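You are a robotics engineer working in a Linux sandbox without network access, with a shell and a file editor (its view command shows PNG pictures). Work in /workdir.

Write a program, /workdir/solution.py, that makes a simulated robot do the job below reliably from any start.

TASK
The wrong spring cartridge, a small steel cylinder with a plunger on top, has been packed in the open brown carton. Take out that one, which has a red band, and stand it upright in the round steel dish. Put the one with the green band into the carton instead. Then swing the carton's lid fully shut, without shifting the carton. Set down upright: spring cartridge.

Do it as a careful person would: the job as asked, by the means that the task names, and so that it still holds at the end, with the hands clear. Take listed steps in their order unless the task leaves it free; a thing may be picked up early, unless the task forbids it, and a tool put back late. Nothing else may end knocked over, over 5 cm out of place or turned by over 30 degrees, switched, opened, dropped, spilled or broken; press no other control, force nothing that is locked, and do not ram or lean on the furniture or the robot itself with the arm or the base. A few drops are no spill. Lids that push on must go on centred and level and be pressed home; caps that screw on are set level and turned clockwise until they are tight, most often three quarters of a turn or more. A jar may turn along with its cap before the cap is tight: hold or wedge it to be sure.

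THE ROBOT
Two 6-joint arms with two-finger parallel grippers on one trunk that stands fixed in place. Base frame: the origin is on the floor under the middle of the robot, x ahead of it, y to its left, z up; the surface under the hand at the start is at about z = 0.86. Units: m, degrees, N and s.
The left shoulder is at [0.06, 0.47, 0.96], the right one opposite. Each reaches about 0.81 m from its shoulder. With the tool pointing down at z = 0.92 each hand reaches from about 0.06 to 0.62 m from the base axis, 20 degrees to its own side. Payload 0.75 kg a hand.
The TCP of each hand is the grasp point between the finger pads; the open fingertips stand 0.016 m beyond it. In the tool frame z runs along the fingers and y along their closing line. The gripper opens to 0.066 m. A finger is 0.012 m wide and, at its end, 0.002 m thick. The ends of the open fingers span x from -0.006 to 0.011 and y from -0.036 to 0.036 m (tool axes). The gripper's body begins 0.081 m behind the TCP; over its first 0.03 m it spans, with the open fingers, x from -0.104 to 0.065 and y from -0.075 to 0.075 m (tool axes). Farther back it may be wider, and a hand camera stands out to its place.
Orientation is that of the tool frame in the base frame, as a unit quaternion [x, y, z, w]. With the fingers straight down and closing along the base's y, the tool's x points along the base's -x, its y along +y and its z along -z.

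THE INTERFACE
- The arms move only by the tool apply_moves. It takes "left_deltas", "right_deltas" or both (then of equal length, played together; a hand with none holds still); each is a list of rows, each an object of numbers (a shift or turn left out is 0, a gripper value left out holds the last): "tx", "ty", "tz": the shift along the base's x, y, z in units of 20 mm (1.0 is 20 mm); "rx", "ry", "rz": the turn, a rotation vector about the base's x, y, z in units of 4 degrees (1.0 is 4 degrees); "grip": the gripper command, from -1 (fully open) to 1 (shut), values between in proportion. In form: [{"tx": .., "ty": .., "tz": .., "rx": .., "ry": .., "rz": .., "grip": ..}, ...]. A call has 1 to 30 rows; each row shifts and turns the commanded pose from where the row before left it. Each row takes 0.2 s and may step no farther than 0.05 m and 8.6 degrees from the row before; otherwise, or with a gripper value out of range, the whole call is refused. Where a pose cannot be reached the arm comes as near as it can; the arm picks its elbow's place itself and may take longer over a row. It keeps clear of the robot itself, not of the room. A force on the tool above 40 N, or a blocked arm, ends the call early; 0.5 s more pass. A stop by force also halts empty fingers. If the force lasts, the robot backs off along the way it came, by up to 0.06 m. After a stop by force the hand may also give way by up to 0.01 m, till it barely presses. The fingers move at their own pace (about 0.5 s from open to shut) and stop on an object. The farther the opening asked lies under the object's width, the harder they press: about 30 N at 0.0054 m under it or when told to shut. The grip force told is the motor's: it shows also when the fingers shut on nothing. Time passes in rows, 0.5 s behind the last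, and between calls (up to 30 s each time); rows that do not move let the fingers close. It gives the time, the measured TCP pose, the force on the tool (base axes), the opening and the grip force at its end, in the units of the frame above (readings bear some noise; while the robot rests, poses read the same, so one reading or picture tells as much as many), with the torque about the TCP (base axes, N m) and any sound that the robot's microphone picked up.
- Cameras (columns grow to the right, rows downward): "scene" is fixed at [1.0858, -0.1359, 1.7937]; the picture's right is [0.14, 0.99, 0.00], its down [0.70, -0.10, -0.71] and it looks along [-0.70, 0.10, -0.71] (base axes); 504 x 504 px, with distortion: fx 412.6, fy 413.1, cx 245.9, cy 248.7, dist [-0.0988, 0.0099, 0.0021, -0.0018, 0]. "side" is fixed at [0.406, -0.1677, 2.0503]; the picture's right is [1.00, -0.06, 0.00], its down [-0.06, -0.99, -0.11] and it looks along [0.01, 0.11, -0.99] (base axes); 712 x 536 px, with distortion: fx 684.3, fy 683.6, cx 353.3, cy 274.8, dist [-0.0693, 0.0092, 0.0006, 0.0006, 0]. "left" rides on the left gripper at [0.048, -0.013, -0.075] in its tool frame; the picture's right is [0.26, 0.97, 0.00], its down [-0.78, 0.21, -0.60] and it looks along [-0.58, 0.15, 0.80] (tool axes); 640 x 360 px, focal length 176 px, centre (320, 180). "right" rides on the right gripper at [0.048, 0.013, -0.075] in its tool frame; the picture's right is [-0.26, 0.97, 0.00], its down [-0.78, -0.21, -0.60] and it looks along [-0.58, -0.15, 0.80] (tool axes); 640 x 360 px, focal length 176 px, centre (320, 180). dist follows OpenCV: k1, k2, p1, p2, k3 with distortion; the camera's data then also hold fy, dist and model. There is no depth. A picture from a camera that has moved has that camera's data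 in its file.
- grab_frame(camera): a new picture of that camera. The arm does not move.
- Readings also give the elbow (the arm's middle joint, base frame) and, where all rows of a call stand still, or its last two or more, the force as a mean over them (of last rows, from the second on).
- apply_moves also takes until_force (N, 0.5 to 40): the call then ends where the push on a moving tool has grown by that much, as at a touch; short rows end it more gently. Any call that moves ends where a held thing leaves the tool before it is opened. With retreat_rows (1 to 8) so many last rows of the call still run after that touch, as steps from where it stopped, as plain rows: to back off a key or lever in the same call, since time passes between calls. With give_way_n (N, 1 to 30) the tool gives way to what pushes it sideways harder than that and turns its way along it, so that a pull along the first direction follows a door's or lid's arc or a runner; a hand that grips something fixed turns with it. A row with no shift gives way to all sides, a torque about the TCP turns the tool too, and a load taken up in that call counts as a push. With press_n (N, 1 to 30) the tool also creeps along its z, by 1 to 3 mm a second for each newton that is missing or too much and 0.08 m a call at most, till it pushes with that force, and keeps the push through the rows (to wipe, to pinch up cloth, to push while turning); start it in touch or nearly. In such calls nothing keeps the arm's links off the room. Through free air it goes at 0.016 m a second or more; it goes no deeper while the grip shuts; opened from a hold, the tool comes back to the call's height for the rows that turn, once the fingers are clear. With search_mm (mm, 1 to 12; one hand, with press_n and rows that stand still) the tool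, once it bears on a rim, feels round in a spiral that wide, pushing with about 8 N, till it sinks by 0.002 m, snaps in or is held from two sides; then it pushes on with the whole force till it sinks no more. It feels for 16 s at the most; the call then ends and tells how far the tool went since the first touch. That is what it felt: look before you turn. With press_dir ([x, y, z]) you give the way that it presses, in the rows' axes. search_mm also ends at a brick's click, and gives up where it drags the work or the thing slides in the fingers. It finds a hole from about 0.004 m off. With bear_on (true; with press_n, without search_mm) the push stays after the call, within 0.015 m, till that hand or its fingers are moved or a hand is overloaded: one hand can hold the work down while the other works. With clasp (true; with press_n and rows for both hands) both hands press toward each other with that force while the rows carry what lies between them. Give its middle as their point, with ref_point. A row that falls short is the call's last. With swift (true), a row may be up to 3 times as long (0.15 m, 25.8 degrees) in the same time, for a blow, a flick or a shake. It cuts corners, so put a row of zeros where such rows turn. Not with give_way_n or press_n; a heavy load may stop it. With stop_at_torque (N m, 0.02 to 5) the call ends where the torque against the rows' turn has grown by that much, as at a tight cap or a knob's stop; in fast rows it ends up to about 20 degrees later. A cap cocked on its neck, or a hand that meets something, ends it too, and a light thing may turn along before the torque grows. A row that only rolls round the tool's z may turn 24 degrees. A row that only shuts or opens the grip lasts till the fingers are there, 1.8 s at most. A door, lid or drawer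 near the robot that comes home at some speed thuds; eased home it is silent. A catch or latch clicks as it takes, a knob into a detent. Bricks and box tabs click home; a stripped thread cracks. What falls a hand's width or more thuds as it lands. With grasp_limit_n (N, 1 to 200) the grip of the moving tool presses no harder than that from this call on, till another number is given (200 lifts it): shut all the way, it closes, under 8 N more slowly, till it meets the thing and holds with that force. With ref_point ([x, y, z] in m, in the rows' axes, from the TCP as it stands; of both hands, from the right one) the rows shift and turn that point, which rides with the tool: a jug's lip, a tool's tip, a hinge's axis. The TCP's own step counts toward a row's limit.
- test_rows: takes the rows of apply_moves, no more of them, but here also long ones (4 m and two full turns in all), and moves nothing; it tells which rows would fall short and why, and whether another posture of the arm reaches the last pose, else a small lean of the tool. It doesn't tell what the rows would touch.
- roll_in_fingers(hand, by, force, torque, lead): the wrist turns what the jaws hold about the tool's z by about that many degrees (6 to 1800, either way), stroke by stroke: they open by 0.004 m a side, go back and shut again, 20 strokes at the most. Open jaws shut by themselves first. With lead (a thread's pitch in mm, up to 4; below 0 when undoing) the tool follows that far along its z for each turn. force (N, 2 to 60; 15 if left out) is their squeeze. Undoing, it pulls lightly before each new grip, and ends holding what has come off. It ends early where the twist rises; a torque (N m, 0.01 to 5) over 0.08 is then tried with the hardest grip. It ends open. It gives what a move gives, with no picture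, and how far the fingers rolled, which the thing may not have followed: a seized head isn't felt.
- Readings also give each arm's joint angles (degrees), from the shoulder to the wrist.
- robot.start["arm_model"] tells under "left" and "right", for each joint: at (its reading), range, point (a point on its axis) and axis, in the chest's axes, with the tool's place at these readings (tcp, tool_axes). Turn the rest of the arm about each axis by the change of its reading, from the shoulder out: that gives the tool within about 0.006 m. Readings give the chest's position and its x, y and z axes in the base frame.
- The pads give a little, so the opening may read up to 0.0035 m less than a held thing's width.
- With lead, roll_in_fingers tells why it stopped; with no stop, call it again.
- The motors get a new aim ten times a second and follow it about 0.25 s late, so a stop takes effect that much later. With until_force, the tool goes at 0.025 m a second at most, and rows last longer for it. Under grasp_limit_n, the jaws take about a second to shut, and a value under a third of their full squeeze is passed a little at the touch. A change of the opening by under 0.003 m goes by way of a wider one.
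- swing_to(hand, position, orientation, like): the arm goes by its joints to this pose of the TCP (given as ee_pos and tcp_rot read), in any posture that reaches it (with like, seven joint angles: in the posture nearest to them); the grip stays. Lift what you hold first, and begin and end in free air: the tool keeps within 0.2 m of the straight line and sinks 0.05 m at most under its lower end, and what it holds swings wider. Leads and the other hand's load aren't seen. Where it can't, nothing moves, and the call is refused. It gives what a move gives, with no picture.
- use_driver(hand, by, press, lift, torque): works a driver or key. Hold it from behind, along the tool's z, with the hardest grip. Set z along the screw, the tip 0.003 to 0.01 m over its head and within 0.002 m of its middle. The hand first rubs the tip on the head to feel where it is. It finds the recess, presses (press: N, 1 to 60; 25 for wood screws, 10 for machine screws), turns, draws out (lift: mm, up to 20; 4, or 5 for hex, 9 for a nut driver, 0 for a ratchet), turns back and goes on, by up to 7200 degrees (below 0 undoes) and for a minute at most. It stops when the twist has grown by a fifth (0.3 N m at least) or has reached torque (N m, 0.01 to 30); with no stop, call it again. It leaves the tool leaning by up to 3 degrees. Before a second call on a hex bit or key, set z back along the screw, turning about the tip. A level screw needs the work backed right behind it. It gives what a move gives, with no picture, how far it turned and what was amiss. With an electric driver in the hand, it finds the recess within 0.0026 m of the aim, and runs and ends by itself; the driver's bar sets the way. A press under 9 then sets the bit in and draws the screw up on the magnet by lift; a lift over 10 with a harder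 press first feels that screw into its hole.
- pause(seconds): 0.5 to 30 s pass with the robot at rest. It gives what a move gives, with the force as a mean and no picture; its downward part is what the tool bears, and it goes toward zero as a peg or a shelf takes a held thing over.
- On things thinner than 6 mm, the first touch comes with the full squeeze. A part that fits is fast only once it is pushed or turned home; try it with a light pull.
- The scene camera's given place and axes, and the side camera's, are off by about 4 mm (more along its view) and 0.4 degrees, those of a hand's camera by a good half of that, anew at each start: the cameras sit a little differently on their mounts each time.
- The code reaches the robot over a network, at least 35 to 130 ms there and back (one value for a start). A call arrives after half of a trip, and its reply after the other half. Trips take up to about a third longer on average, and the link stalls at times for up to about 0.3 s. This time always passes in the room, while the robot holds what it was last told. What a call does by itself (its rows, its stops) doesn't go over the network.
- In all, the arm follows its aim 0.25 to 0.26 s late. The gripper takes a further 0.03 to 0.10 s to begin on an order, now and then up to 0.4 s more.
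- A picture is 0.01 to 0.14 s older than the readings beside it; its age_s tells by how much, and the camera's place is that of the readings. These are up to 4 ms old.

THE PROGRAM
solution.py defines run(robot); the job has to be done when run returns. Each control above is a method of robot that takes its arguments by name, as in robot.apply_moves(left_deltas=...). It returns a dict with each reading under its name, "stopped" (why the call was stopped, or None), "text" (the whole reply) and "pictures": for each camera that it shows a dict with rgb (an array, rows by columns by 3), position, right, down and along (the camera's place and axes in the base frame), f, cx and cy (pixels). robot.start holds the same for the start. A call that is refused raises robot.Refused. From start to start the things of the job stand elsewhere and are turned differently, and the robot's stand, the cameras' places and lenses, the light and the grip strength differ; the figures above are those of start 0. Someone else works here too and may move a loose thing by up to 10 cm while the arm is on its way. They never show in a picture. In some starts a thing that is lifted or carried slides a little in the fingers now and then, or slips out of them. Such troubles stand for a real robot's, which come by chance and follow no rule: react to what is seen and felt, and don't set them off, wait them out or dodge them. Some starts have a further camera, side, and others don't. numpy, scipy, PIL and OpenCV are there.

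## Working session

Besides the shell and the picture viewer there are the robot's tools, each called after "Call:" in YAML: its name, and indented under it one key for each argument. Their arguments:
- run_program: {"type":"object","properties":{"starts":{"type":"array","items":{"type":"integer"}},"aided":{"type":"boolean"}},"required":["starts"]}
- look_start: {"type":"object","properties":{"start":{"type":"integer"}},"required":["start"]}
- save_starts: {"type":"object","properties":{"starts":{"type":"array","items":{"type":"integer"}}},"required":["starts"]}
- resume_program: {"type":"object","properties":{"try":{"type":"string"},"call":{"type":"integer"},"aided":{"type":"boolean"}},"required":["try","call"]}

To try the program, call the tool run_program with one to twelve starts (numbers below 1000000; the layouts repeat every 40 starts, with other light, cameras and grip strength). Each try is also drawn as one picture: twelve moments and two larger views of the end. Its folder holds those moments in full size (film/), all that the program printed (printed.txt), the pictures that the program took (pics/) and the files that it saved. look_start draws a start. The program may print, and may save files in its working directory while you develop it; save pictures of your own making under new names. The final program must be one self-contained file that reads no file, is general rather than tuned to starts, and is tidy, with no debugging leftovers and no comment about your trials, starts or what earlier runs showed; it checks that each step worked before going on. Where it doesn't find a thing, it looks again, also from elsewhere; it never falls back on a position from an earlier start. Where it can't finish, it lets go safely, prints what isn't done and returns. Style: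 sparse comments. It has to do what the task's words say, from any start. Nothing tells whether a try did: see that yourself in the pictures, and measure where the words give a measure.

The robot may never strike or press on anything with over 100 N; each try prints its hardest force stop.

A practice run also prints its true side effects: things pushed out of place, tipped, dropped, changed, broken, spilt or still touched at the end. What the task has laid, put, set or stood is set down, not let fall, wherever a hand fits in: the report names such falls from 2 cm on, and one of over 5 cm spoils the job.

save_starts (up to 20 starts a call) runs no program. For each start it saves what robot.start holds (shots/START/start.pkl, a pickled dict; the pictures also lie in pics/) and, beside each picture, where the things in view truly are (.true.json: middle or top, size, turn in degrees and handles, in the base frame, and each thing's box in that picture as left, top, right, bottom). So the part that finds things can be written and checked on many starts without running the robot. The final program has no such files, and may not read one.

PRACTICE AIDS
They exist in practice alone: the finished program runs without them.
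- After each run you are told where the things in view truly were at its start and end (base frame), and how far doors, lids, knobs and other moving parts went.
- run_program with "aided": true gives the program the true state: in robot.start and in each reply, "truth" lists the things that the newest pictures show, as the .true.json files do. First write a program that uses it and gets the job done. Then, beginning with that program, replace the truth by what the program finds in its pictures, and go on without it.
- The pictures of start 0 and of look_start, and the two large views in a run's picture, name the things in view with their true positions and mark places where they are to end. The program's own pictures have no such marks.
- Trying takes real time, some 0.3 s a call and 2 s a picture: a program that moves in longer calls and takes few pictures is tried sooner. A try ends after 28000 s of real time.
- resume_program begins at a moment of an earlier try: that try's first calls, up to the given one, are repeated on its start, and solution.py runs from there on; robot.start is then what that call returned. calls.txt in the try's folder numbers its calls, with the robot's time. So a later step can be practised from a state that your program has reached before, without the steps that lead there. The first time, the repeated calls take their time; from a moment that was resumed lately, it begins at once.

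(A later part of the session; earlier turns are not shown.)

```bash
cd /workdir && cat src/b_see.py src/b2_things.py
```

```text
class View:
    """A picture with its camera. Given the arm that carries the camera, the fingers are left out."""

    def __init__(self, picture, arm=None):
        self.rgb = np.asarray(picture['rgb'])[..., :3].astype(np.float32) / 255
        self.position = np.array(picture['position'], float)
        self.axes = np.array([picture['right'], picture['down'], picture['along']], float)
        self.focal = np.array([picture['f'], picture.get('fy') or picture['f']])
        self.centre = np.array([picture['cx'], picture['cy']])
        self.dist = picture.get('dist')
        self.free = np.ones(self.rgb.shape[:2], np.float32)
        self.redness, self.fields = self.tones(0.5)[..., 1].copy(), {}
        if arm is not None:
            self.tcp = arm.position - arm.shift
            self.move(arm.shift, arm.twist)
            for piece in finger_pieces(arm.gap):
                outline = self.pixels(piece @ arm.axes.T + arm.position)
                cv2.fillConvexPoly(self.free, cv2.convexHull(outline.round().astype(np.int32)), 0)
            self.free = cv2.erode(self.free, np.ones((9, 9)))

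    def move(self, shift, twist):
        """Shift the camera, and turn it about the TCP."""
        self.position = self.tcp + shift + twist @ (self.position - self.tcp)
        self.tcp, self.axes = self.tcp + shift, self.axes @ twist.T

    def pixels(self, points):
        local = ((points - self.position).reshape(-1, 3) @ self.axes.T).reshape(np.shape(points))
        flat = local[..., :2] / np.maximum(local[..., 2:], 1e-3)
        if self.dist is not None:
            k1, k2, p1, p2, k3 = self.dist
            x, y = flat[..., 0], flat[..., 1]
            r2 = np.minimum(x * x + y * y, 2)
            gain = 1 + r2 * (k1 + r2 * (k2 + r2 * k3))
            flat = np.stack([x * gain + 2 * p1 * x * y + p2 * (r2 + 2 * x * x),
                             y * gain + 2 * p2 * x * y + p1 * (r2 + 2 * y * y)], -1)
        return flat * self.focal + self.centre

    def sample(self, image, pixels):
        flat = np.clip(pixels, -50, 5000).astype(np.float32).reshape(-1, pixels.shape[-2], 2)
        values = np.concatenate([cv2.remap(image, flat[i:i + 30000], None, cv2.INTER_LINEAR)
                                 for i in range(0, len(flat), 30000)])
        return values.reshape(pixels.shape[:-1] + image.shape[2:])

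    def tones(self, blur=0.6):
        """Log brightness, red against green, and yellow against blue."""
        r, g, b = cv2.split(np.log(cv2.GaussianBlur(self.rgb, (0, 0), blur) + 0.12))
        return cv2.merge([(r + g + b) / 3, r - g, (r + g) / 2 - b])

    def field(self, blur):
        """Edge strength, saturating toward 1, as a vector at twice the edge's angle."""
        if blur not in self.fields:
            tones = self.tones() * np.float32([1, 2.5, 2])
            gx, gy = (cv2.Scharr(tones, cv2.CV_32F, *order, scale=1 / 32) for order in ((1, 0), (0, 1)))
            xx, yy, xy = (gx * gx).sum(-1), (gy * gy).sum(-1), (gx * gy).sum(-1)
            size = np.sqrt(xx + yy) + 1e-6
            scale = cv2.erode(self.free, np.ones((5, 5))) / (size * (size + 0.06))
            field = cv2.merge([(yy - xx) * scale, -2 * xy * scale])
            self.fields[blur] = cv2.GaussianBlur(field, (0, 0), blur) * (1 + blur / 2) if blur else field
        return self.fields[blur]

    def match(self, points, directions, blur):
        """How well the picture's edges run through the points along the directions (-1 to 1 each)."""
        pixels = self.pixels(points)
        dx, dy = np.moveaxis(unit(self.pixels(points + 0.001 * directions) - pixels), -1, 0)
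        field = self.sample(self.field(blur), pixels)
        return field[..., 0] * (dx * dx - dy * dy) + field[..., 1] * 2 * dx * dy

    def sees(self, points):
        return self.sample(self.free, self.pixels(points).reshape(1, -1, 2)).reshape(np.shape(points)[:-1]) > 0.99


def finger_pieces(gap):
    """Corners of convex pieces that cover the fingers in the hand camera's picture (tool frame)."""
    rings = ((-75, -2, 18, 26), (-53, -14, 27, 25), (-47, -12, 27, 25), (-33, -9, 18, 20), (15, -3, 9, 2))
    return [np.array([(x, side * (gap * 500 + y), z) for z, low, high, thick in pair
                      for x in (low, high) for y in (0.5, thick + 1)]) / 1000
            for side in (-1, 1) for pair in zip(rings, rings[1:])]


def climb(score, start, spread, rounds=10, count=160):
    """Maximise score (of a batch of parameter rows) by sampling round the best rows, again and again."""
    random = np.random.default_rng(0)
    mean = best = np.array(start, float)
    shape = np.diag(np.array(spread, float))
    for _ in range(rounds):
        trials = mean + random.standard_normal((count, len(shape))) @ shape
        trials[0] = best
        scores = score(trials)
        elite = trials[np.argsort(-scores)[:count // 8]]
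        shape = (elite - mean) / np.sqrt(len(elite))
        best, mean = elite[0], elite.mean(0)
    return best, float(scores.max())


def line_points(corners, spacing):
    """Points and directions along a chain of corners."""
    points, directions = [], []
    for a, b in zip(np.array(corners[:-1], float), np.array(corners[1:], float)):
        count = max(2, round(np.linalg.norm(b - a) / spacing))
        points.append(a + np.outer((np.arange(count) + 0.5) / count, b - a))
        directions.append(np.tile(unit(b - a), (count, 1)))
    return np.vstack(points), np.vstack(directions)


def ring_points(radius, height, count):
    angles = np.arange(count) * 2 * np.pi / count
    cos, sin = np.cos(angles), np.sin(angles)
    return np.c_[radius * cos, radius * sin, np.full(count, height)], np.c_[-sin, cos, 0 * cos]


def joined(parts):
    return tuple(np.vstack(column) for column in zip(*parts))


def lid_point(x, along, angle, out=0.0):
    """A point on the lid, in the carton's frame."""
    cos, sin = np.cos(np.radians(angle)), np.sin(np.radians(angle))
    return np.stack(np.broadcast_arrays(x, HY - along * cos + out * sin, HIGH + along * sin + out * cos), -1)


def hidden_by_carton(points, eye, lid):
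    """Which points (carton frame) the walls or the lid hide from the eye."""
    x, y, z = HX - CARD / 2, HY - CARD / 2, HIGH - 0.001
    faces = [((-x, s * y, -CARD), (2 * x, 0, 0), (0, 0, z + CARD)) for s in (-1, 1)]
    faces += [((s * x, -y, -CARD), (0, 2 * y, 0), (0, 0, z + CARD)) for s in (-1, 1)]
    hinge = lid_point(-x, 0, lid, 0.001)
    faces.append((hinge, (2 * x, 0, 0), lid_point(-x, LID - CARD, lid, 0.001) - hinge))
    rays = eye - points
    hidden = np.zeros(rays.shape[:-1], bool)
    for corner, a, b in np.array(faces, float):
        normal = np.cross(a, b)
        share = (corner - points) @ normal / (rays @ normal + 1e-12)
        hit = points + share[..., None] * rays - corner
        within = np.maximum(abs(hit @ a / (a @ a) - 0.5), abs(hit @ b / (b @ b) - 0.5)) < 0.5
        hidden |= (share > 0) & (share < 1) & within
    return hidden


def box_edges(spacing):
    """The box's rims, corners and floor edges. Tabs line the front corners, and the end walls stand a little higher."""
    x, y, z, tab = HX - CARD, HY - CARD, HIGH + CARD, HY - 2 * CARD
    half = [[(0, -HY, 0), (HX, -HY, 0), (HX, HY, 0), (0, HY, 0)],
            [(HX, -HY, 0), (HX, -HY, z), (HX, HY, z), (HX, HY, 0)],
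            [(tab, -tab, CARD), (x, -tab, CARD), (x, y, CARD), (0, y, CARD)],
            [(x, -HY, z), (x, HY, z)], [(x, y, CARD), (x, y, HIGH)], [(0, y, HIGH), (x, y, HIGH)],
            [(0, -HY, HIGH), (x, -HY, HIGH)], [(0, -y, CARD), (tab, -y, CARD)]]
    return joined(line_points(np.array(chain) * (side, 1, 1), spacing) for chain in half for side in (-1, 1))


def lid_edges(angle, spacing):
    return line_points([lid_point(x, along, angle, CARD) for x, along in ((-HX, 0), (-HX, LID), (HX, LID), (HX, 0))], spacing)


def carton_frame(points, carton):
    return (points - (carton[0], carton[1], TABLE)) @ turn('z', carton[2])


def in_sight(view, edges, carton):
    keep = ~hidden_by_carton(edges[0], carton_frame(view.position, carton), carton[3])
    return edges[0][keep], edges[1][keep]


def on_table(edges, rows):
    """The edges set on the table at each row's x, y and yaw."""
    axes = turn('z', rows[:, 2:3]).reshape(-1, 3, 3).transpose(0, 2, 1)
    return edges[0] @ axes + np.c_[rows[:, :2], np.full(len(rows), TABLE)][:, None], edges[1] @ axes


def peaks(rows, scores, count, apart):
    """Indices of the best rows that lie apart from each other."""
    found, scores = [], scores.copy()
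    for _ in range(count):
        found.append(int(np.argmax(scores)))
        scores[np.linalg.norm(rows[:, :2] - rows[found[-1], :2], axis=1) < apart] = -np.inf
    return found


def in_batches(score, rows, size=2000):
    return np.concatenate([score(rows[i:i + size]) for i in range(0, len(rows), size)])


def lid_angle(views, carton, angles):
    scores = np.zeros(len(angles))
    for view, (i, angle) in itertools.product(views, enumerate(angles)):
        points, directions = on_table(lid_edges(angle, 0.01), np.array([carton[:3]]))
        scores[i] += view.match(points, directions, 1.5).mean()
    return angles[np.argmax(scores)]


def find_carton(views):
    """How well an open carton fits at best, and its (x, y, yaw, lid angle)."""
    def scorer(guess, spacing, blur, with_lid, used):
        edges = joined([box_edges(spacing)] + [lid_edges(guess[3], spacing)] * with_lid)
        shown = [(view, in_sight(view, edges, guess)) for view in used]
        return lambda rows: np.mean([view.match(*on_table(e, rows), blur).mean(1) for view, e in shown], 0)

    rows = grid(np.arange(0.25, 0.7, 0.01), np.arange(-0.35, 0.3, 0.01), np.arange(-30, 31, 6))
    scores = in_batches(scorer((*rows.mean(0), 110), 0.04, 2.5, False, views), rows)
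    fits = []
    for i in peaks(rows, scores, 4, 0.025):
        row, _ = climb(scorer((*rows[i], 110), 0.02, 1.5, False, views), rows[i], (0.006, 0.006, 3), 5, 80)
        lid = lid_angle(views, row, np.arange(20, 176, 2))
        each = [climb(scorer((*row, lid), 0.01, 0.7, True, [view]), row, (0.004, 0.004, 1), 5, 64) for view in views]
        fits.append((np.mean([fit for _, fit in each]), np.r_[np.mean([row for row, _ in each], 0), lid]))
    return max(fits, key=first)


def dish_edges(count):
    return joined([ring_points(DISH_RADIUS, DISH_HIGH, count), ring_points(DISH_INNER, DISH_FLOOR, count * 2 // 3)])


def find_dish(views):
    """How well the dish fits at best, and its (x, y)."""
    edges = dish_edges(36)

    def scorer(blur, used):
        def score(rows):
            points = edges[0] + np.c_[rows, np.full(len(rows), TABLE)][:, None]
            return np.mean([view.match(points, edges[1], blur).mean(1) for view in used], 0)
        return score

    rows = grid(np.arange(0.15, 0.7, 0.006), np.arange(-0.7, 0.3, 0.006))
    fits = []
    for i in peaks(rows, in_batches(scorer(2, views), rows), 4, 0.02):
        each = [climb(scorer(0.7, [view]), rows[i], (0.005, 0.005), 5, 64) for view in views]
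        weights = np.maximum([fit for _, fit in each], 0.01) ** 2
        fits.append((np.mean([fit for _, fit in each]), np.average([row for row, _ in each], 0, weights)))
    return max(fits, key=first)


def fit_hand(view, edges, spread):
    """The shift and turn of the hand about its TCP that lay the edges on the picture, and how well they fit."""
    pivot = view.position - view.tcp

    def scorer(guess, blur):
        def unmoved(rows):
            back = Rotation.from_rotvec(rows[:, 3:], degrees=True).as_matrix()
            return (edges[0] - view.position - rows[:, None, :3]) @ back + view.position, edges[1] @ back

        count = max(view.sees(unmoved(guess[None])[0]).sum(), 30)
        return lambda rows: (view.match(*unmoved(rows), blur).sum(1) / count
                             - 0.002 * ((rows / spread) ** 2).sum(1))

    spread = np.array(spread)
    row = np.zeros(6)
    for blur, share, count in ((5, 1, 400), (2, 0.35, 160), (0.7, 0.12, 120)):
        row, fit = climb(scorer(row, blur), row, share * spread, 10, count)
    spun = Rotation.from_rotvec(row[3:], degrees=True).as_matrix()
    return row[:3] + pivot - spun @ pivot, spun, fit
```

```bash
cd /workdir && cat src/b3_cart.py; cat br.py mv.py vw.py t_c.py ed.py build.sh common.py; ls runs
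```

```text
def across(axis):
    """Two unit vectors square to the axis and to each other."""
    side = unit(np.cross(axis, (0.31, 0.95, 0.02)))
    return side, np.cross(axis, side)


def blob_scores(view, middles):
    """How much each place looks like a small steel thing alone on wood or card."""
    tones = view.tones(0.8)
    one, other = across(unit(middles - view.position))

    def disc(radius, count):
        offsets = ring_points(radius, 0, count)[0]
        return view.pixels(middles[:, None] + offsets[:, :1] * one[:, None] + offsets[:, 1:2] * other[:, None])

    inner, outer = disc(0.007, 6), disc(0.026, 12)
    inside, around = view.sample(tones, inner), view.sample(tones, outer)
    ground = np.median(around, 1, keepdims=True)
    warm = np.float32([0, 0.5, 1])
    cooler = np.quantile(around @ warm, 0.25, axis=1) - (inside @ warm).mean(1)
    stands_out = np.minimum(np.abs(inside - ground)[..., 0], 0.4).mean(1)
    untidy = np.quantile(np.abs(around - ground)[..., 0], 0.65, axis=1)
    seen = view.sample(view.free, inner).min(1) * (view.sample(view.free, outer).mean(1) > 0.6)
    return seen * (cooler + 0.3 * stands_out - 0.6 * untidy)


def hidden_from(view, points, carton):
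    return hidden_by_carton(carton_frame(points, carton), carton_frame(view.position, carton), carton[3])


def bench_grid(world, step):
    """Points over the stretch of bench before and beside the carton."""
    return grid(np.arange(0.17, 0.62, step), np.arange(-0.62, world.carton[1] + 0.15, step), [TABLE])


def as_map(points, values):
    return values.reshape(len(np.unique(points[:, 0])), -1)


def likely_spots(views, world, near=None):
    """Middles of what may be cartridges on the bench or in the carton, likeliest first."""
    if near is None:
        middles = bench_grid(world, 0.004) + STANDING * UP
    else:
        middles = grid(*[centre + np.arange(-0.14, 0.14, 0.003) for centre in near[:2]], [TABLE + STANDING])
    total = np.zeros(len(middles))
    for view in views:
        scores = in_batches(lambda rows: blob_scores(view, rows), middles, 10000)
        scores = as_map(middles, np.float32(np.maximum(scores, 0) * ~hidden_from(view, middles, world.carton)))
        slack = cv2.dilate(scores, np.ones((5, 5))) if len(views) > 1 else scores
        total += (0.7 * slack + 0.3 * scores).ravel() / len(views)
    x, y, _ = np.abs(carton_frame(middles, world.carton)).T
    total[np.abs(np.maximum(x - HX, y - HY)) < 0.008] = 0
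    total[np.linalg.norm(middles[:, :2] - world.dish, axis=1) < DISH_RADIUS] = 0
    return [middles[i] for i in peaks(middles, total, 3, 0.03) if total[i] > 0.06]


def bare_spots(views, world):
    """Places on the bench with nothing but wood round them, the barest first."""
    points = bench_grid(world, 0.005)
    from_dish = np.linalg.norm(points[:, :2] - world.dish, axis=1) - DISH_RADIUS
    bare = np.zeros(len(points), bool)
    for view in views:
        tones = view.sample(view.tones(), view.pixels(points[:, None]))[:, 0]
        seen = ~hidden_from(view, points, world.carton) & (from_dish > 0)
        wood = np.median(tones[seen & (from_dish < 0.06)], 0)
        bare |= seen & (np.abs(tones - wood) < (0.4, 0.07, 0.11)).all(1)
    bare &= (np.abs(carton_frame(points, world.carton))[:, :2] > (HX, HY)).any(1)
    room = 0.005 * cv2.distanceTransform(np.pad(as_map(points, np.uint8(bare)), 1), cv2.DIST_L2, 5)[1:-1, 1:-1].ravel()
    return [points[i] for i in peaks(points, room, 24, 0.045) if room[i] > min(0.04, 0.8 * room.max())]


def cartridge_edges(eye):
    """The edges of a cartridge that an eye at this place (in its own frame) sees."""
    (foot, bottom, foot_top), (_, _, top), _, (head, _, head_top) = SHAPE
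    corners = ring_points(foot / np.cos(np.pi / 6), 0, 6)[0]
    side = unit(np.cross(UP, eye))
    points, directions = joined(
        [ring_points(head, head_top, 18)] + [ring_points(BODY, z, 28) for z in (top, *BAND)]
        + [line_points(np.vstack([corners, corners[:1]]) + z * UP, 0.003) for z in (bottom, foot_top)]
        + [line_points([corner + bottom * UP, corner + foot_top * UP], 0.003) for corner in corners]
        + [line_points([s * r * side + z * UP for z in ends], 0.002) for r, *ends in SHAPE[1:3] for s in (-1, 1)])
    toward = unit(eye - points)
    rays = points[:, None] + np.arange(0.002, 0.05, 0.001)[:, None] * toward[:, None]
    radius, height = np.hypot(rays[..., 0], rays[..., 1]), rays[..., 2]
    hidden = np.any([(radius < r - 3e-4) & (height > low) & (height < high) for r, low, high in SHAPE], (0, 2))
    keep = ~hidden & (np.abs((toward * directions).sum(1)) < 0.8)
    return points[keep], directions[keep]


def band_arcs(eye):
    """Arcs below, on and above the band that face an eye at this place (in the cartridge's frame)."""
    angles = np.arctan2(eye[1], eye[0]) + np.radians(np.arange(-48, 49, 16))
    return np.array([(BODY * np.cos(a), BODY * np.sin(a), z) for z in (-0.006, np.mean(BAND), 0.012) for a in angles])


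def band_redness(view, arcs):
    """How much redder (or, below zero, greener) the band is than the steel on both sides, for each set of arcs."""
    below, band, above = view.sample(view.redness, view.pixels(arcs)).reshape(len(arcs), 3, -1).mean(2).T
    return np.median([band - below, band - above, 0 * band], 0)


def fit_cartridge(view, middle, axes, within, depth=0.006):
    """Middle, axis, fit and band redness of the cartridge near this place whose axis is near one of those given."""
    sight = unit(middle - view.position)
    shifts = np.array([*across(sight), sight])

    def pose(base, rows):
        """Middles, and frames with the axes as rows, for shifts, tilts and a spin."""
        leaning = Rotation.from_rotvec(rows[:, 3:5] @ base[:2], degrees=True).as_matrix()
        frames = leaning @ base.T @ turn('z', rows[:, 5:]).reshape(-1, 3, 3)
        return (middle + rows[:, :3] @ shifts)[:, None], frames.transpose(0, 2, 1)

    def scorer(base, guess, blur):
        ((centre,),), (frame,) = pose(base, guess[None])
        eye = frame @ (view.position - centre)
        (points, directions), arcs = cartridge_edges(eye), band_arcs(eye)
        count = max(view.sees(points @ frame + centre).sum(), 0.7 * len(points))

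        def score(rows):
            centres, frames = pose(base, rows)
            edges = view.match(points @ frames + centres, directions @ frames, blur).sum(1) / count
            band = 0.15 * np.tanh(np.abs(band_redness(view, arcs @ frames + centres)) / 0.2)
            return edges + band - 0.004 * ((rows[:, 2:5] / (depth, 5, 5)) ** 2).sum(1)
        return score

    pixel = np.linalg.norm(middle - view.position) / view.focal[0]
    steps = np.arange(-within, within + 1e-6, 1.3 * pixel)
    rows = grid(steps, steps, [0], [0], [0], [0])
    starts = []
    for axis in axes:
        base = np.array([*across(axis), axis])
        scores = in_batches(scorer(base, np.zeros(6), 1.0), rows)
        starts += [(scores[i], base, rows[i]) for i in peaks(rows, scores, 3, 0.004)]
    fits = []
    for (_, base, row), spin in itertools.product(starts[:1] + sorted(starts[1:], key=first)[-3:], (-20, 0, 20)):
        row = row + (0, 0, 0, 0, 0, spin)
        row, fit = climb(scorer(base, row, 0.8), row, (pixel, pixel, depth * 0.7, 3.5, 3.5, 7), 7, 96)
        fits.append((fit, base, row))
    _, base, row = max(fits, key=first)
    row, fit = climb(scorer(base, row, 0), row, (pixel / 2, pixel / 2, 0.002, 2, 2, 4), 10, 128)
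    ((centre,),), (frame,) = pose(base, row[None])
    arcs = band_arcs(frame @ (view.position - centre)) @ frame + centre
    return centre, frame[2], fit, band_redness(view, arcs[None])[0]


import sys,re,glob
# brief trace: python br.py RUN [from to]
r,_,s=sys.argv[1].partition('_');d=sorted(glob.glob(f'/workdir/runs/{int(r):03d}_start{s or "*"}'))[0];L=open(d+'/trace.txt').read().split('\n')
if len(sys.argv)>2:
    a,b=map(float,sys.argv[2:4])
    for l in L:
        try: t=float(l[:6])
        except: t=a
        if a<=t<=b: print(re.sub(r"'(parts|carton|dish|lid)': ",'',l)[:150])
else:
    o=[]
    for l in L:
        t=l[:6].strip().split('.')[0];x=l[7:].strip()
        if x.startswith('BEGIN'): x[6:12]!='survey' and o.append(f"{t}:{x[6:].split()[0]}")
        elif x.startswith('SAY'): o.append(f"{t}:<{x[4:].replace('Trying again: ','')[:50]}>")
        elif x.startswith('DROP'): o.append('DROP')
        elif x.startswith('lidseen'): o.append(x)
        elif x.startswith('drop ') and not any(y==x.split()[1] for y in o[-1:]): o.append(x.split()[1])
        elif x.startswith('!!'): o.append(f"{t}:!!"+('SLIP' if 'left the tool' in x else x[3:70]))
        elif x.startswith('touch'): o.append(x)
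        elif x.startswith('choose'): o.append(re.sub(r'np.int64|[(),]','',x))
        elif x.startswith('reach off') and int(x.split()[2])>7: o.append(f"{t}:off{x.split()[2]}")
        elif x.startswith('grip 0 ') and float(x.split()[2])>0.001: o.append('gap'+x.split()[2])
        elif x.startswith('DONE'): o.append(t+' '+re.sub(r"'(parts|carton|dish|lid)': ",'',x))
        elif 'Error' in l or 'Failed' in l or 'Refused' in l: o.append(l)
    print(d[14:],' '.join(o))
import sys,re
a,b=map(float,sys.argv[2:4])
for l in open(f'/workdir/runs/{sys.argv[1].replace("_","_start").zfill(len(sys.argv[1])+5+3-len(sys.argv[1].split("_")[0]))}/moves.txt'):
    if a<=float(l.split()[1])<=b:
        l=re.sub(r"'(parts|carton|dish|lid)': ",'',l.strip());l=re.sub(r'\[[^\[\]]*,[^\[\]]*,[^\[\]]*,[^\[\]]*,[^\[\]]*\]','',l) if len(sys.argv)<5 else l
        print(re.sub('stopped.*?{','STOP {',l).replace('None','').replace(',','')[:190])
from common import *
# python vw.py RUN cols scale idx...
def load(run):
    L=pickle.load(open(glob.glob('/workdir/runs/%03d_start%s'%(int(run.split('_')[0]),(run+'_*').split('_')[1]))[0]+'/log.pkl','rb'))
    for l in L: l['picture']['rgb']=cv2.imdecode(l['picture']['rgb'],1)
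    return L
if __name__=='__main__':
    L=load(sys.argv[1]);ims=[];k=float(sys.argv[3])
    for i in map(int,sys.argv[4:]):
        l=L[i];im=cv2.resize(((l['picture']['rgb'][...,::-1]/255)**0.75*255).astype(np.uint8),None,fx=k,fy=k,interpolation=cv2.INTER_CUBIC)
        for P in l['fits']:
            for p in P.reshape(-1,2)[::2]:
                if abs(p).max()<5000: cv2.circle(im,tuple(((p+0.5)*k-0.5).round().astype(int).tolist()),1,(0,255,255),-1)
        cv2.putText(im,f"{i%len(L)} t{l['t']:.0f}",(5,18),0,0.6,(0,0,255),2);ims.append(im)
    tile(ims,int(sys.argv[2]))
from t_z import *
# python t_c.py RUN:idx:part ...   crops round true part with last fits
ims=[]
for a in sys.argv[1:]:
    run,i,p=a.split(':');l=load(run)[int(i)];v=hv(l)
    c=v.pixels(np.array(l['truth']['parts'][int(p)][0])/1000)
    F=[P for P in l['fits'] if len(P)<200 and np.linalg.norm(P.mean(0)-c)<40]
    if F: c=F[0].mean(0)
    r=48;k=4;im=draw(v,[],k,(c,r),1);o=np.array(c).round().astype(int)-r;im2=im.copy()
    for P in F[:1]:
        for q in P: cv2.circle(im2,tuple(((q-o+0.5)*k-0.5).round().astype(int).tolist()),1,(0,255,255),-1)
    ims+=[im,im2]
tile(ims,4)
def sub(f,a,b,n=1):
    f='/workdir/src/'+f
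    s=open(f).read();assert a in s,(f,a);open(f,'w').write(s.replace(a,b) if n==0 else s.replace(a,b,n))
def swap(f,a,b,new):
    f='/workdir/src/'+f
    s=open(f).read();i=s.index(a);j=s.index(b,i+1) if b else len(s);open(f,'w').write(s[:i]+new+s[j:])
#!/bin/bash
cd /workdir; cat src/a_base.py src/b_see.py src/b2_things.py src/b3_cart.py src/c_plan.py src/d_arm.py src/e_job.py > solution.py
[ "$1" = final ] || cat src/x_debug.py >> solution.py
python -m py_compile solution.py
import glob,pickle,json,types,time,sys,os
exec(''.join(open(f).read() for f in sorted(glob.glob('/workdir/src/[a-e]*.py'))))
np.set_printoptions(precision=2,suppress=True,linewidth=170)
def shot(s):
    st=pickle.load(open(f'shots/{s}/start.pkl','rb'));th={}
    for c in st['pictures']:
        for x in json.load(open(f'shots/{s}/pics/000_{c}.true.json'))['things']:
            n=x['name']
            if n=='spring cartridge': n='red' if x['centre'][2]>0.875 else 'green'
            th[n]=np.array(x.get('centre',x.get('top')))
    return st,th
def hview(l,h='right'):
    p,R,g=l['arm'];return View(l['pictures'][h],types.SimpleNamespace(position=p,axes=R,gap=g))
def draw(v,pts,scale=2,crop=None,gamma=0.8):
    im=(v.rgb**gamma*255*(0.6+0.4*v.free[...,None])).astype(np.uint8)[...,::-1]
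    o=np.zeros(2)
    if crop is not None:
        c,r=crop;o=np.array(c).round().astype(int)-r
        im=cv2.copyMakeBorder(im,400,400,400,400,0)[o[1]+400:o[1]+400+2*r,o[0]+400:o[0]+400+2*r]
    im=cv2.resize(im,None,fx=scale,fy=scale,interpolation=cv2.INTER_CUBIC)
    for P,col in zip(pts,((0,255,255),(255,0,255),(0,255,0))):
        for p in v.pixels(np.reshape(P,(-1,3))):
            if np.abs(p).max()<5000: cv2.circle(im,tuple(((p-o+0.5)*scale-0.5).round().astype(int).tolist()),1,col,-1)
    return im
def tile(ims,cols,out='v/a.png'):
    h=max(i.shape[0] for i in ims);w=max(i.shape[1] for i in ims)
    M=np.zeros(((len(ims)+cols-1)//cols*h,cols*w,3),np.uint8)
    for k,i in enumerate(ims): M[k//cols*h:k//cols*h+i.shape[0],k%cols*w:k%cols*w+i.shape[1]]=i
    cv2.imwrite(out,M)
003_start0
004_start0
005_start0
006_start0
007_start7
008_start7
009_start2
010_start2
011_start0
011_start4
011_start6
012_start0
012_start6
013_start10
013_start12
013_start3
013_start4
```

```bash
cd /workdir && python br.py 13_3; python br.py 13_3 15 45
```

```text
013_start3 18:pick 40:<the cartridge is out of sight.> 60:pick 99:!!None ['heard: click'] 104:off18 109:off17 112:!!stopped in row 2 (right hand): the force on the tool passed its lim 112:<stopped in row 2 (right hand): the force on the to> 161:pick 188:<the cartridge is out of sight.> 215:pick 245:off9 gap0.0211 250:put dish DROP 269:!!None ['heard: click'] 271:<the cartridge slipped out of the fingers.> 288:pick gap0.0211 317:put dish DROP 330:!!None ['heard: thud'] 332:<the cartridge slipped out of the fingers.> 384:pick 409:off11 410:<things are not where they were seen.> 435:pick 469:off14 474:off12 478:off12 484:off9 gap0.0214 485:put dish touch -3 load ([4, 0, 21], 17) 554:pick gap0.0214 579:put carton touch -1 load ([0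, 0, 13], 13) 660:swing_lid 670:off80 675:off81 696:<the carton looks otherwise than it should.> 728:swing_lid 744:off94 749:off91 767:<the carton looks otherwise than it should.> 799:swing_lid 814:off93 819:off91 837:<the carton looks otherwise than it should.> 868:swing_lid 884:off96 889:off94 907:<the carton looks otherwise than it should.> 911:<Not done: shut the lid.> 911 DONE 580 {[([469, -350, 887], 0), ([481, -117, 881], 77)], [471, -350], [464, -111, 31.0], 121.8}
  18.2 #4 call 10 right {[([500, -49, 876], 0), ([285, -150, 873], 0)], [471, -350], [500, -50, 0.0], 110.1}
  18.2    at [ 440 -105 1026] want [ 440 -105 1026][44 32  0] dz -6 E [-4.2 -0.9  1.4] gap 0.066
  18.2    hand [-2  4  1] [-1.   0.1 -0.3] 0.69
  18.2    spots [[515, -41], [488, -59]]
  18.2    cart [503 -49 880] moved [ 1 -3  1] axis [-0.  1. 57.] fit 0.72 red 0.42
  18.2 found red [503 -48 879] [ 0.  0. 10.] 0.72
  18.2    grasp right 14 [503 -52 892][-96  -8   0]
  18.2 BEGIN pick
  22.2 grip 0.046 0.0459 [ 441 -105 1028]
  22.2    grasp right 14 [503 -52 892][-96  -8   0]
  22.2    way [503 -52 892][-96  -8   0] [ 499  -88 1027][-96 -14   6] [15 20 20 20 20 20 20 20 20 20]
  22.2    route right [ 499  -88 1027][-96 -14   6] 30 20
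  30.0 #5 call 14 right {[([500, -49, 876], 0), ([285, -150, 873], 0)], [471, -350], [500, -50, 0.0], 110.1}
  30.0    at [ 497  -89 1024] want [ 499  -88 1027][-96 -14   6] dz -5 E [-5.2 -0.8  1.2] gap 0.0459
  30.0    hand [ 8 -4 -1] [2.3 1.9 0.2] 0.75
  30.0    cart [497 -47 882] moved [-6  2  3] axis [ 2. -2. 57.] fit 0.68 red 0.0
  30.0    grasp right 16 [497 -50 892][-91  -8   0]
  30.0    way [497 -50 892][-91  -8   0] [ 497  -71 1027][-91 -11  14] [17 20 20 20 20 20 20 20 20 20]
  30.0    route right [ 497  -71 1027][-91 -11  14] 3 20
  36.7 #6 call 19 right {[([500, -49, 876], 0), ([285, -150, 873], 0)], [471, -350], [500, -50, 0.0], 110.1}
  36.7    at [496 -63 979] want [497 -62 982][-91 -11   8] dz -6 E [-2.8  1.1  1.5] gap 0.0459
  36.7    hand [-2  0  5] [-0.4  0.2 -0.1] 0.79
  36.7    cart [497 -48 878] moved [ 0 -1 -1] axis [ 1. -1. 57.] fit 0.66 red 0.0
  40.2 #7 call 22 right {[([411, -54, 876], 0), ([285, -150, 873], 0)], [471, -350], [500, -50, 0.0], 110.1}
  40.2    at [496 -62 935] want [497 -63 936][-91 -11   2] dz -1 E [-3.2  1.2  1.3] gap 0.0459
  40.2    hand [ 0  0 -1] [0.3 0.1 0.7] 0.77
  40.2    cart [500 -65 887] moved [  3 -17   9] axis [ 4. -0. 57.] fit 0.04 red 0.0
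  40.2 SAY Trying again: the cartridge is out of sight.
  40.2 BEGIN survey
  40.2    way [497 -63 936][-91 -11   2] [ 497  -69 1026][-91 -14  10] [20 20 20 20 20 20 20]
```

```bash
cd /workdir && python br.py 13_3 55 113; python mv.py 13_3 60 113
```

```text
  60.7 #10 call 34 right {[([411, -54, 876], 0), ([285, -150, 873], 0)], [471, -350], [500, -50, 0.0], 110.1}
  60.7    at [ 434 -105 1026] want [ 435 -107 1026][44 32  0] dz -2 E [-2.9  1.3  2.1] gap 0.0459
  60.7    hand [-4 -3 -6] [-0.8 -2.1 -0.8] 0.69
  60.7    spots [[420, -38]]
  60.7    cart [484 -61 867] moved [-13 -14 -12] axis [  1. -55. -13.] fit 0.09 red -0.0
  60.7    cart [414 -45 871] moved [-6 -8 -8] axis [-0.  2. 57.] fit 0.64 red 0.21
  60.7 found red [413 -49 878] [ 0.  0. 10.] 0.64
  60.7    grasp right 0 [415 -53 890][-59 -12   0]
  60.7    grasp left -768 [405 -46 888][-13  48  -2]
  60.7    grasp right 0 [415 -53 890][-59 -12   0]
  60.7    grasp left -5 [409 -48 890][-7 25  0]
  60.7 BEGIN pick
  66.5 grip 0.046 0.0459 [ 436 -105 1022]
  66.5    grasp right 0 [415 -53 890][-59 -12   0]
  66.5    way [415 -53 890][-59 -12   0] [ 432  -65 1025][-69 -15   0] [ 2  2  3  3  3 10 20 20 20 20]
  66.5    route right [ 432  -65 1025][-69 -15   0] 26 20
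  72.9 #11 call 37 right {[([411, -54, 876], 0), ([285, -150, 873], 0)], [471, -350], [500, -50, 0.0], 110.1}
  72.9    at [ 427  -66 1022] want [ 432  -65 1025][-69 -15   0] dz -7 E [-3.8 -0.8  1.2] gap 0.0459
  72.9    hand [1 0 7] [0.8 1.1 0.2] 0.73
  72.9    cart [408 -50 874] moved [-5 -1 -3] axis [-1. -1. 57.] fit 0.61 red 0.0
  72.9    grasp right 1 [409 -52 891][-90   0   0]
  72.9    way [409 -52 891][-90   0   0] [ 424  -73 1026][-90   0   4] [ 1  1  1  2  2  6 12 18 20 20]
  72.9    route right [ 424  -73 1026][-90   0   4] 5 20
  80.0 #12 call 42 right {[([411, -54, 876], 0), ([285, -150, 873], 0)], [471, -350], [500, -50, 0.0], 110.1}
  80.0    at [419 -52 977] want [419 -52 981][-90   0   2] dz 0 E [-2.9  0.3  1.5] gap 0.0459
  80.0    hand [0 2 1] [-0.6 -0.5 -0.3] 0.76
  80.0    cart [409 -51 880] moved [ 0 -1  1] axis [ 2. -0. 57.] fit 0.63 red 0.08
  89.9    reach off 6 [-1  0  6] [409 -53 937][-90   0   2]
  89.9 #13 call 51 right {[([392, -54, 876], 0), ([285, -150, 873], 0)], [471, -350], [479, -52, -1.0], 111.4}
  89.9    at [408 -53 943] want [409 -53 937][-90   0   2] dz 0 E [-3.5 -0.2  1.1] gap 0.0459
  89.9    hand [19  6  0] [-1.7 -2.6  3.3] 0.54
  89.9    cart [392 -54 879] moved [-16  -3  -1] axis [-3.  1. 57.] fit 0.71 red 0.23
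  99.7    !! None ['heard: click']
 104.0    reach off 18 [ 0  2 18] [393 -56 892][-90   0   0]
 104.0 #14 call 64 right {[([378, -52, 877], 3), ([285, -150, 873], 0)], [471, -350], [463, -56, -3.0], 113.2}
 104.0    at [392 -54 910] want [393 -56 892][-90   0   0] dz 0 E [-5.2 -2.8  4.3] gap 0.0456
 104.0    hand [15  0  4] [ 1.4 -1.4  0.6] 0.52
 104.0    cart [377 -50 883] moved [-15   4   4] axis [-1.  5. 57.] fit 0.71 red 0.27
 109.4    reach off 17 [ 1  0 17] [377 -52 895][-90   0   0]
 112.5    !! stopped in row 2 (right hand): the force on the tool passed its limit at 40 N (the readings are from after the stop); the commanded pose 
 112.5 SAY Trying again: stopped in row 2 (right hand): the force on the tool passed its limit at 40 N (the readings are from after the stop); the com
 112.5 BEGIN survey
 112.5    way [379 -52 917][-90   0   1] [ 389  -52 1022][-90   0  11] [ 3  3  4  4 12 18 20 20]

33 60.7 right 2 [ 434 -105 1028] 0.0459 0.0 [-13.5 -11.7 -6.0]   {[([411 -54 876] 0) ([285 -150 873] 0)] [471 -350] [500 -50 0.0] 110.1}
35 66.5 right 3 [ 436 -105 1029] 0.0459 0.0 [-8.7 -7.4 -3.5]   {[([411 -54 876] 0) ([285 -150 873] 0)] [471 -350] [500 -50 0.0] 110.1}
36 72.9 right 27 [ 427  -66 1029] 0.0459 0.1 [-21.9 -19.4 -10.0]   {[([411 -54 876] 0) ([285 -150 873] 0)] [471 -350] [500 -50 0.0] 110.1}
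38 76.3 right 6 [ 422  -74 1023] 0.0459 0.0 [-21.0 -23.8 -12.1]   {[([411 -54 876] 0) ([285 -150 873] 0)] [471 -350] [500 -50 0.0] 110.1}
39 77.5 right 3 [ 425  -62 1012] 0.0459 0.0 [-4.8 -6.0 1.0]   {[([411 -54 876] 0) ([285 -150 873] 0)] [471 -350] [500 -50 0.0] 110.1}
40 78.7 right 3 [425 -55 998] 0.0459 0.0 [7.8 9.5 8.6]   {[([411 -54 876] 0) ([285 -150 873] 0)] [471 -350] [500 -50 0.0] 110.1}
41 80.0 right 3 [419 -52 978] 0.0459 0.1 [10.4 12.0 7.7]   {[([411 -54 876] 0) ([285 -150 873] 0)] [471 -350] [500 -50 0.0] 110.1}
43 82.2 right 3 [414 -52 967] 0.0456 0.0 [16.0 18.0 10.7]   {[([410 -54 877] 0) ([285 -150 873] 0)] [471 -350] [498 -50 0.0] 110.4}
44 83.5 right 3 [409 -54 941] 0.0456 0.1 [21.0 24.5 5.6]   {[([394 -54 876] 0) ([285 -150 873] 0)] [471 -350] [481 -52 -1.0] 111.1}
45 84.5 right 2 [407 -52 948] 0.0459 0.1 [20.2 23.5 3.2]   {[([393 -54 876] 0) ([285 -150 873] 0)] [471 -350] [480 -52 -1.0] 111.1}
46 85.5 right 2 [408 -52 951] 0.0459 0.0 [11.4 12.9 -1.5]   {[([393 -54 876] 0) ([285 -150 873] 0)] [471 -350] [480 -52 -1.0] 111.1}
47 86.8 right 3 [410 -53 941] 0.0459 0.0 [19.9 22.5 2.9]   {[([393 -54 876] 0) ([285 -150 873] 0)] [471 -350] [480 -52 -1.0] 111.1}
48 87.8 right 2 [410 -54 941] 0.0459 0.1 [6.2 6.9 -1.9]   {[([393 -54 876] 0) ([285 -150 873] 0)] [471 -350] [480 -52 -1.0] 111.2}
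49 88.8 right 2 [409 -54 941] 0.0459 0.0 [-1.6 -1.9 -3.2]   {[([393 -54 876] 0) ([285 -150 873] 0)] [471 -350] [479 -52 -1.0] 111.4}
50 89.9 right 2 [408 -53 943] 0.0459 0.0 [-13.8 -17.7 -5.3]   {[([392 -54 876] 0) ([285 -150 873] 0)] [471 -350] [479 -52 -1.0] 111.4}
52 92.3 right 4 [395 -55 918] 0.0459 0.0 [15.7 18.9 6.4]   {[([380 -55 876] 0) ([285 -150 873] 0)] [471 -350] [466 -55 -2.0] 112.5}
53 93.3 right 2 [393 -56 919] 0.0456 0.1 [18.9 20.6 6.4]   {[([378 -56 877] 1) ([285 -150 873] 0)] [471 -350] [464 -55 -2.0] 113.0}
54 94.4 right 2 [393 -56 919] 0.0456 0.0 [16.6 18.4 2.7]   {[([378 -56 877] 1) ([285 -150 873] 0)] [471 -350] [464 -55 -2.0] 113.0}
55 95.4 right 2 [392 -57 919] 0.0459 0.1 [14.2 14.9 -1.2]   {[([377 -56 877] 1) ([285 -150 873] 0)] [471 -350] [463 -56 -3.0] 113.0}
56 96.6 right 3 [392 -57 918] 0.0456 0.1 [17.4 17.3 9.2]   {[([377 -56 876] 0) ([285 -150 873] 0)] [471 -350] [463 -56 -3.0] 113.0}
57 97.7 right 2 [393 -57 917] 0.0459 0.0 [8.5 6.8 11.3]   {[([378 -55 876] 0) ([285 -150 873] 0)] [471 -350] [463 -56 -3.0] 113.1}
58 98.7 right 2 [393 -57 914] 0.0459 0.1 [-10.2 -14.6 7.9]   {[([378 -55 876] 0) ([285 -150 873] 0)] [471 -350] [463 -56 -3.0] 113.1}
59 99.7 right 2 [393 -56 910] 0.0462 0.1 [-11.9 -17.3 12.7]   {[([378 -55 876] 0) ([285 -150 873] 0)] [471 -350] [463 -56 -3.0] 113.1}
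60 101.0 right 3 [396 -52 910] 0.0468 2.6 [2.5 -1.3 34.2]   {[([380 -51 876] 1) ([285 -150 873] 0)] [471 -350] [463 -56 -3.0] 113.1}
61 102.0 right 2 [395 -53 909] 0.0459 0.1 [-5.3 -8.7 23.7]   {[([380 -51 876] 0) ([285 -150 873] 0)] [471 -350] [463 -56 -3.0] 113.2}
62 103.0 right 2 [393 -54 910] 0.0456 0.1 [-8.0 -9.6 19.4]   {[([379 -51 877] 4) ([285 -150 873] 0)] [471 -350] [463 -56 -3.0] 113.2}
63 104.0 right 2 [392 -54 910] 0.0456 0.1 [9.8 11.7 28.3]   {[([378 -52 877] 3) ([285 -150 873] 0)] [471 -350] [463 -56 -3.0] 113.2}
65 106.3 right 3 [385 -58 909] 0.045 0.1 [7.9 1.5 24.1]   {[([372 -57 877] 5) ([285 -150 873] 0)] [471 -350] [458 -61 -3.0] 113.3}
66 107.4 right 2 [384 -58 909] 0.0446 0.1 [9.5 -2.2 27.6]   {[([371 -58 877] 5) ([285 -150 873] 0)] [471 -350] [456 -62 -4.0] 113.4}
67 108.4 right 2 [383 -58 909] 0.0446 0.1 [-0.1 -16.3 22.4]   {[([370 -58 877] 4) ([285 -150 873] 0)] [471 -350] [456 -62 -4.0] 113.4}
68 109.4 right 2 [378 -53 909] 0.0453 0.0 [-8.3 -24.8 22.3]   {[([364 -53 877] 4) ([285 -150 873] 0)] [471 -350] [451 -58 -4.0] 113.4}
69 110.5 right 2 [378 -52 909] 0.0456 0.0 [15.9 3.8 36.9]   {[([364 -52 877] 4) ([285 -150 873] 0)] [471 -350] [450 -58 -4.0] 113.4}
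70 111.6 right 2 [379 -51 909] 0.0456 0.1 [18.9 7.3 36.3]   {[([364 -51 877] 2) ([285 -150 873] 0)] [471 -350] [450 -58 -4.0] 113.4}
71 112.5 right 2 [379 -52 913] 0.0462 0.7 [-4.6 -8.4 3.4]  STOP {[([364 -51 876] 0) ([285 -150 873] 0)] [471 -350] [450 -58 -4.0] 113.5}
```

```bash
cd /workdir && cp -r src old/src_v13 && python br.py 13_12; python br.py 13_12 25 40 | grep '#'; cat t_feas.py; ls -la --time-style=full-iso runs | tail -12
```

```text
013_start12 19:pick 37:<the cartridge is out of sight.> 52:pick gap0.0213 84:put dish DROP 100:!!None ['heard: thud'] 102:<the cartridge slipped out of the fingers.> 267:<Giving up: the red cartridge can't be found.> 273:<Not done: stand the red cartridge in the dish; sta> 273 DONE 140 {[([362, -113, 882], 62), ([308, -336, 873], 0)], [478, -277], [450, -50, 0.0], 110.3}
  30.1 #5 call 14 right {[([450, -49, 876], 0), ([308, -336, 873], 0)], [478, -277], [450, -50, 0.0], 110.1}
  34.6 #6 call 17 right {[([450, -49, 876], 0), ([308, -336, 873], 0)], [478, -277], [450, -50, 0.0], 110.1}
  37.0 #7 call 19 right {[([392, -64, 876], 0), ([308, -336, 873], 0)], [478, -277], [450, -50, 0.0], 110.1}
from common import *
arm=SimpleNamespace(hand='right',shift=np.zeros(3),twist=np.eye(3),load=None)
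w=SimpleNamespace(carton=np.array([9,9,0,110.]),dish=np.array([9,9.]))
yaws=np.arange(-180,180,15)
print('   ',' '.join('%4d'%y for y in yaws))
for r in (0.3,0.4,0.5,0.6):
  print('r',r)
  for lean in (-56,-48,-40,-32,32,40,48,56):
    a=grid(yaws,[lean],[0]);P=np.c_[np.array([0.06+r,-0.47,0.874])-tool_axes(a)@np.array([0.002,0,0.009]),a]
    print('%3d'%lean,' '.join('%4d'%(x*1000) if x>0 else '   .' for x in rate(arm,P,w)))
drwxr-xr-x  4 agent agent 4096 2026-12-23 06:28:43.621257712 +0000 008_start7
drwxr-xr-x  4 agent agent 4096 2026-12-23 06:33:02.789246073 +0000 009_start2
drwxr-xr-x  4 agent agent 4096 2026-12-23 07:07:10.585154109 +0000 010_start2
drwxr-xr-x  4 agent agent 4096 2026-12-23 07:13:13.357137817 +0000 011_start0
drwxr-xr-x  4 agent agent 4096 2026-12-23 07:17:03.877127464 +0000 011_start4
drwxr-xr-x  4 agent agent 4096 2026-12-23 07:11:57.881141206 +0000 011_start6
drwxr-xr-x  4 agent agent 4096 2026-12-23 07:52:59.473030659 +0000 012_start0
drwxr-xr-x  4 agent agent 4096 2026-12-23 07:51:59.237033364 +0000 012_start6
drwxr-xr-x  4 agent agent 4096 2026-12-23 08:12:48.488977262 +0000 013_start10
drwxr-xr-x  4 agent agent 4096 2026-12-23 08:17:47.480963834 +0000 013_start12
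drwxr-xr-x  4 agent agent 4096 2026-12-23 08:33:28.976921553 +0000 013_start3
drwxr-xr-x  4 agent agent 4096 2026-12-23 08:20:12.768957310 +0000 013_start4
```

```bash
cd /workdir && cat head.py | head -60; ls o1 o2 | head -30; ls start0 start0/pics
```

```text
import numpy as np, pickle
from scipy.spatial.transform import Rotation as Rot
LOG=[]
def pose(r,h): return np.array(r[h+'_ee_pos']),Rot.from_quat(r[h+'_tcp_rot'])
def rows(p0,R0,p1,R1,step=0.04,ang=8,grip=None):
    d=p1-p0; w=(R1*R0.inv()).as_rotvec(degrees=True)
    n=max(1,int(np.ceil(max(np.linalg.norm(d)/step,np.linalg.norm(w)/ang))))
    row=dict(zip(('tx','ty','tz','rx','ry','rz'),map(float,np.r_[d/n/0.02,w/n/4])))
    if grip is not None: row['grip']=grip
    return [dict(row) for _ in range(n)]
def TR(az,lean,flip=0):
    return Rot.from_euler('z',az,degrees=True)*Rot.from_euler('y',180-lean,degrees=True)*Rot.from_euler('z',180*flip,degrees=True)
def thing(r,n,k=0):
    l=[t for t in r['truth'] if t['name']==n]
    return l[k] if len(l)>k else {}
def run(robot):
    last=dict(robot.start)
    def go(h,p,R,grip=None,step=0.04,quiet=False,**kw):
        p=np.array(p,float)
        rs=rows(*pose(last,h),p,R,grip=grip,step=step)+[{},{}]
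        for i in range(0,len(rs),30):
            r=robot.apply_moves(**{h+'_deltas':rs[i:i+30]},**kw)
            if r['stopped']: break
        q,Q=pose(r,h)
        last.update(r)
        tail=r['text'].split('\n')
        extra=[t for t in tail if not t.startswith(('t:','left','right','chest'))]
        if not quiet: print(h[0],p.round(3),'err',((q-p)*1000).round(1),(Q*R.inv()).as_rotvec(degrees=True).round(1),r['stopped'],r[h+'_wrist_force'],r[h+'_joint angles'],r[h+'_finger_gap'],extra)
        return r
    def snap(*cs):
        for c in cs:
            r=robot.grab_frame(camera=c); r['state']={k:v for k,v in last.items() if k!='pictures'}; LOG.append(r)
        return r
    try:
        body(robot,last,go,snap)
    finally:
        pickle.dump(LOG,open('log.pkl','wb'))
o1
o2
start0:
pics

start0/pics:
000_left.json
000_left.png
000_right.json
000_right.png
000_scene.json
000_scene.png
000_side.json
000_side.png
```

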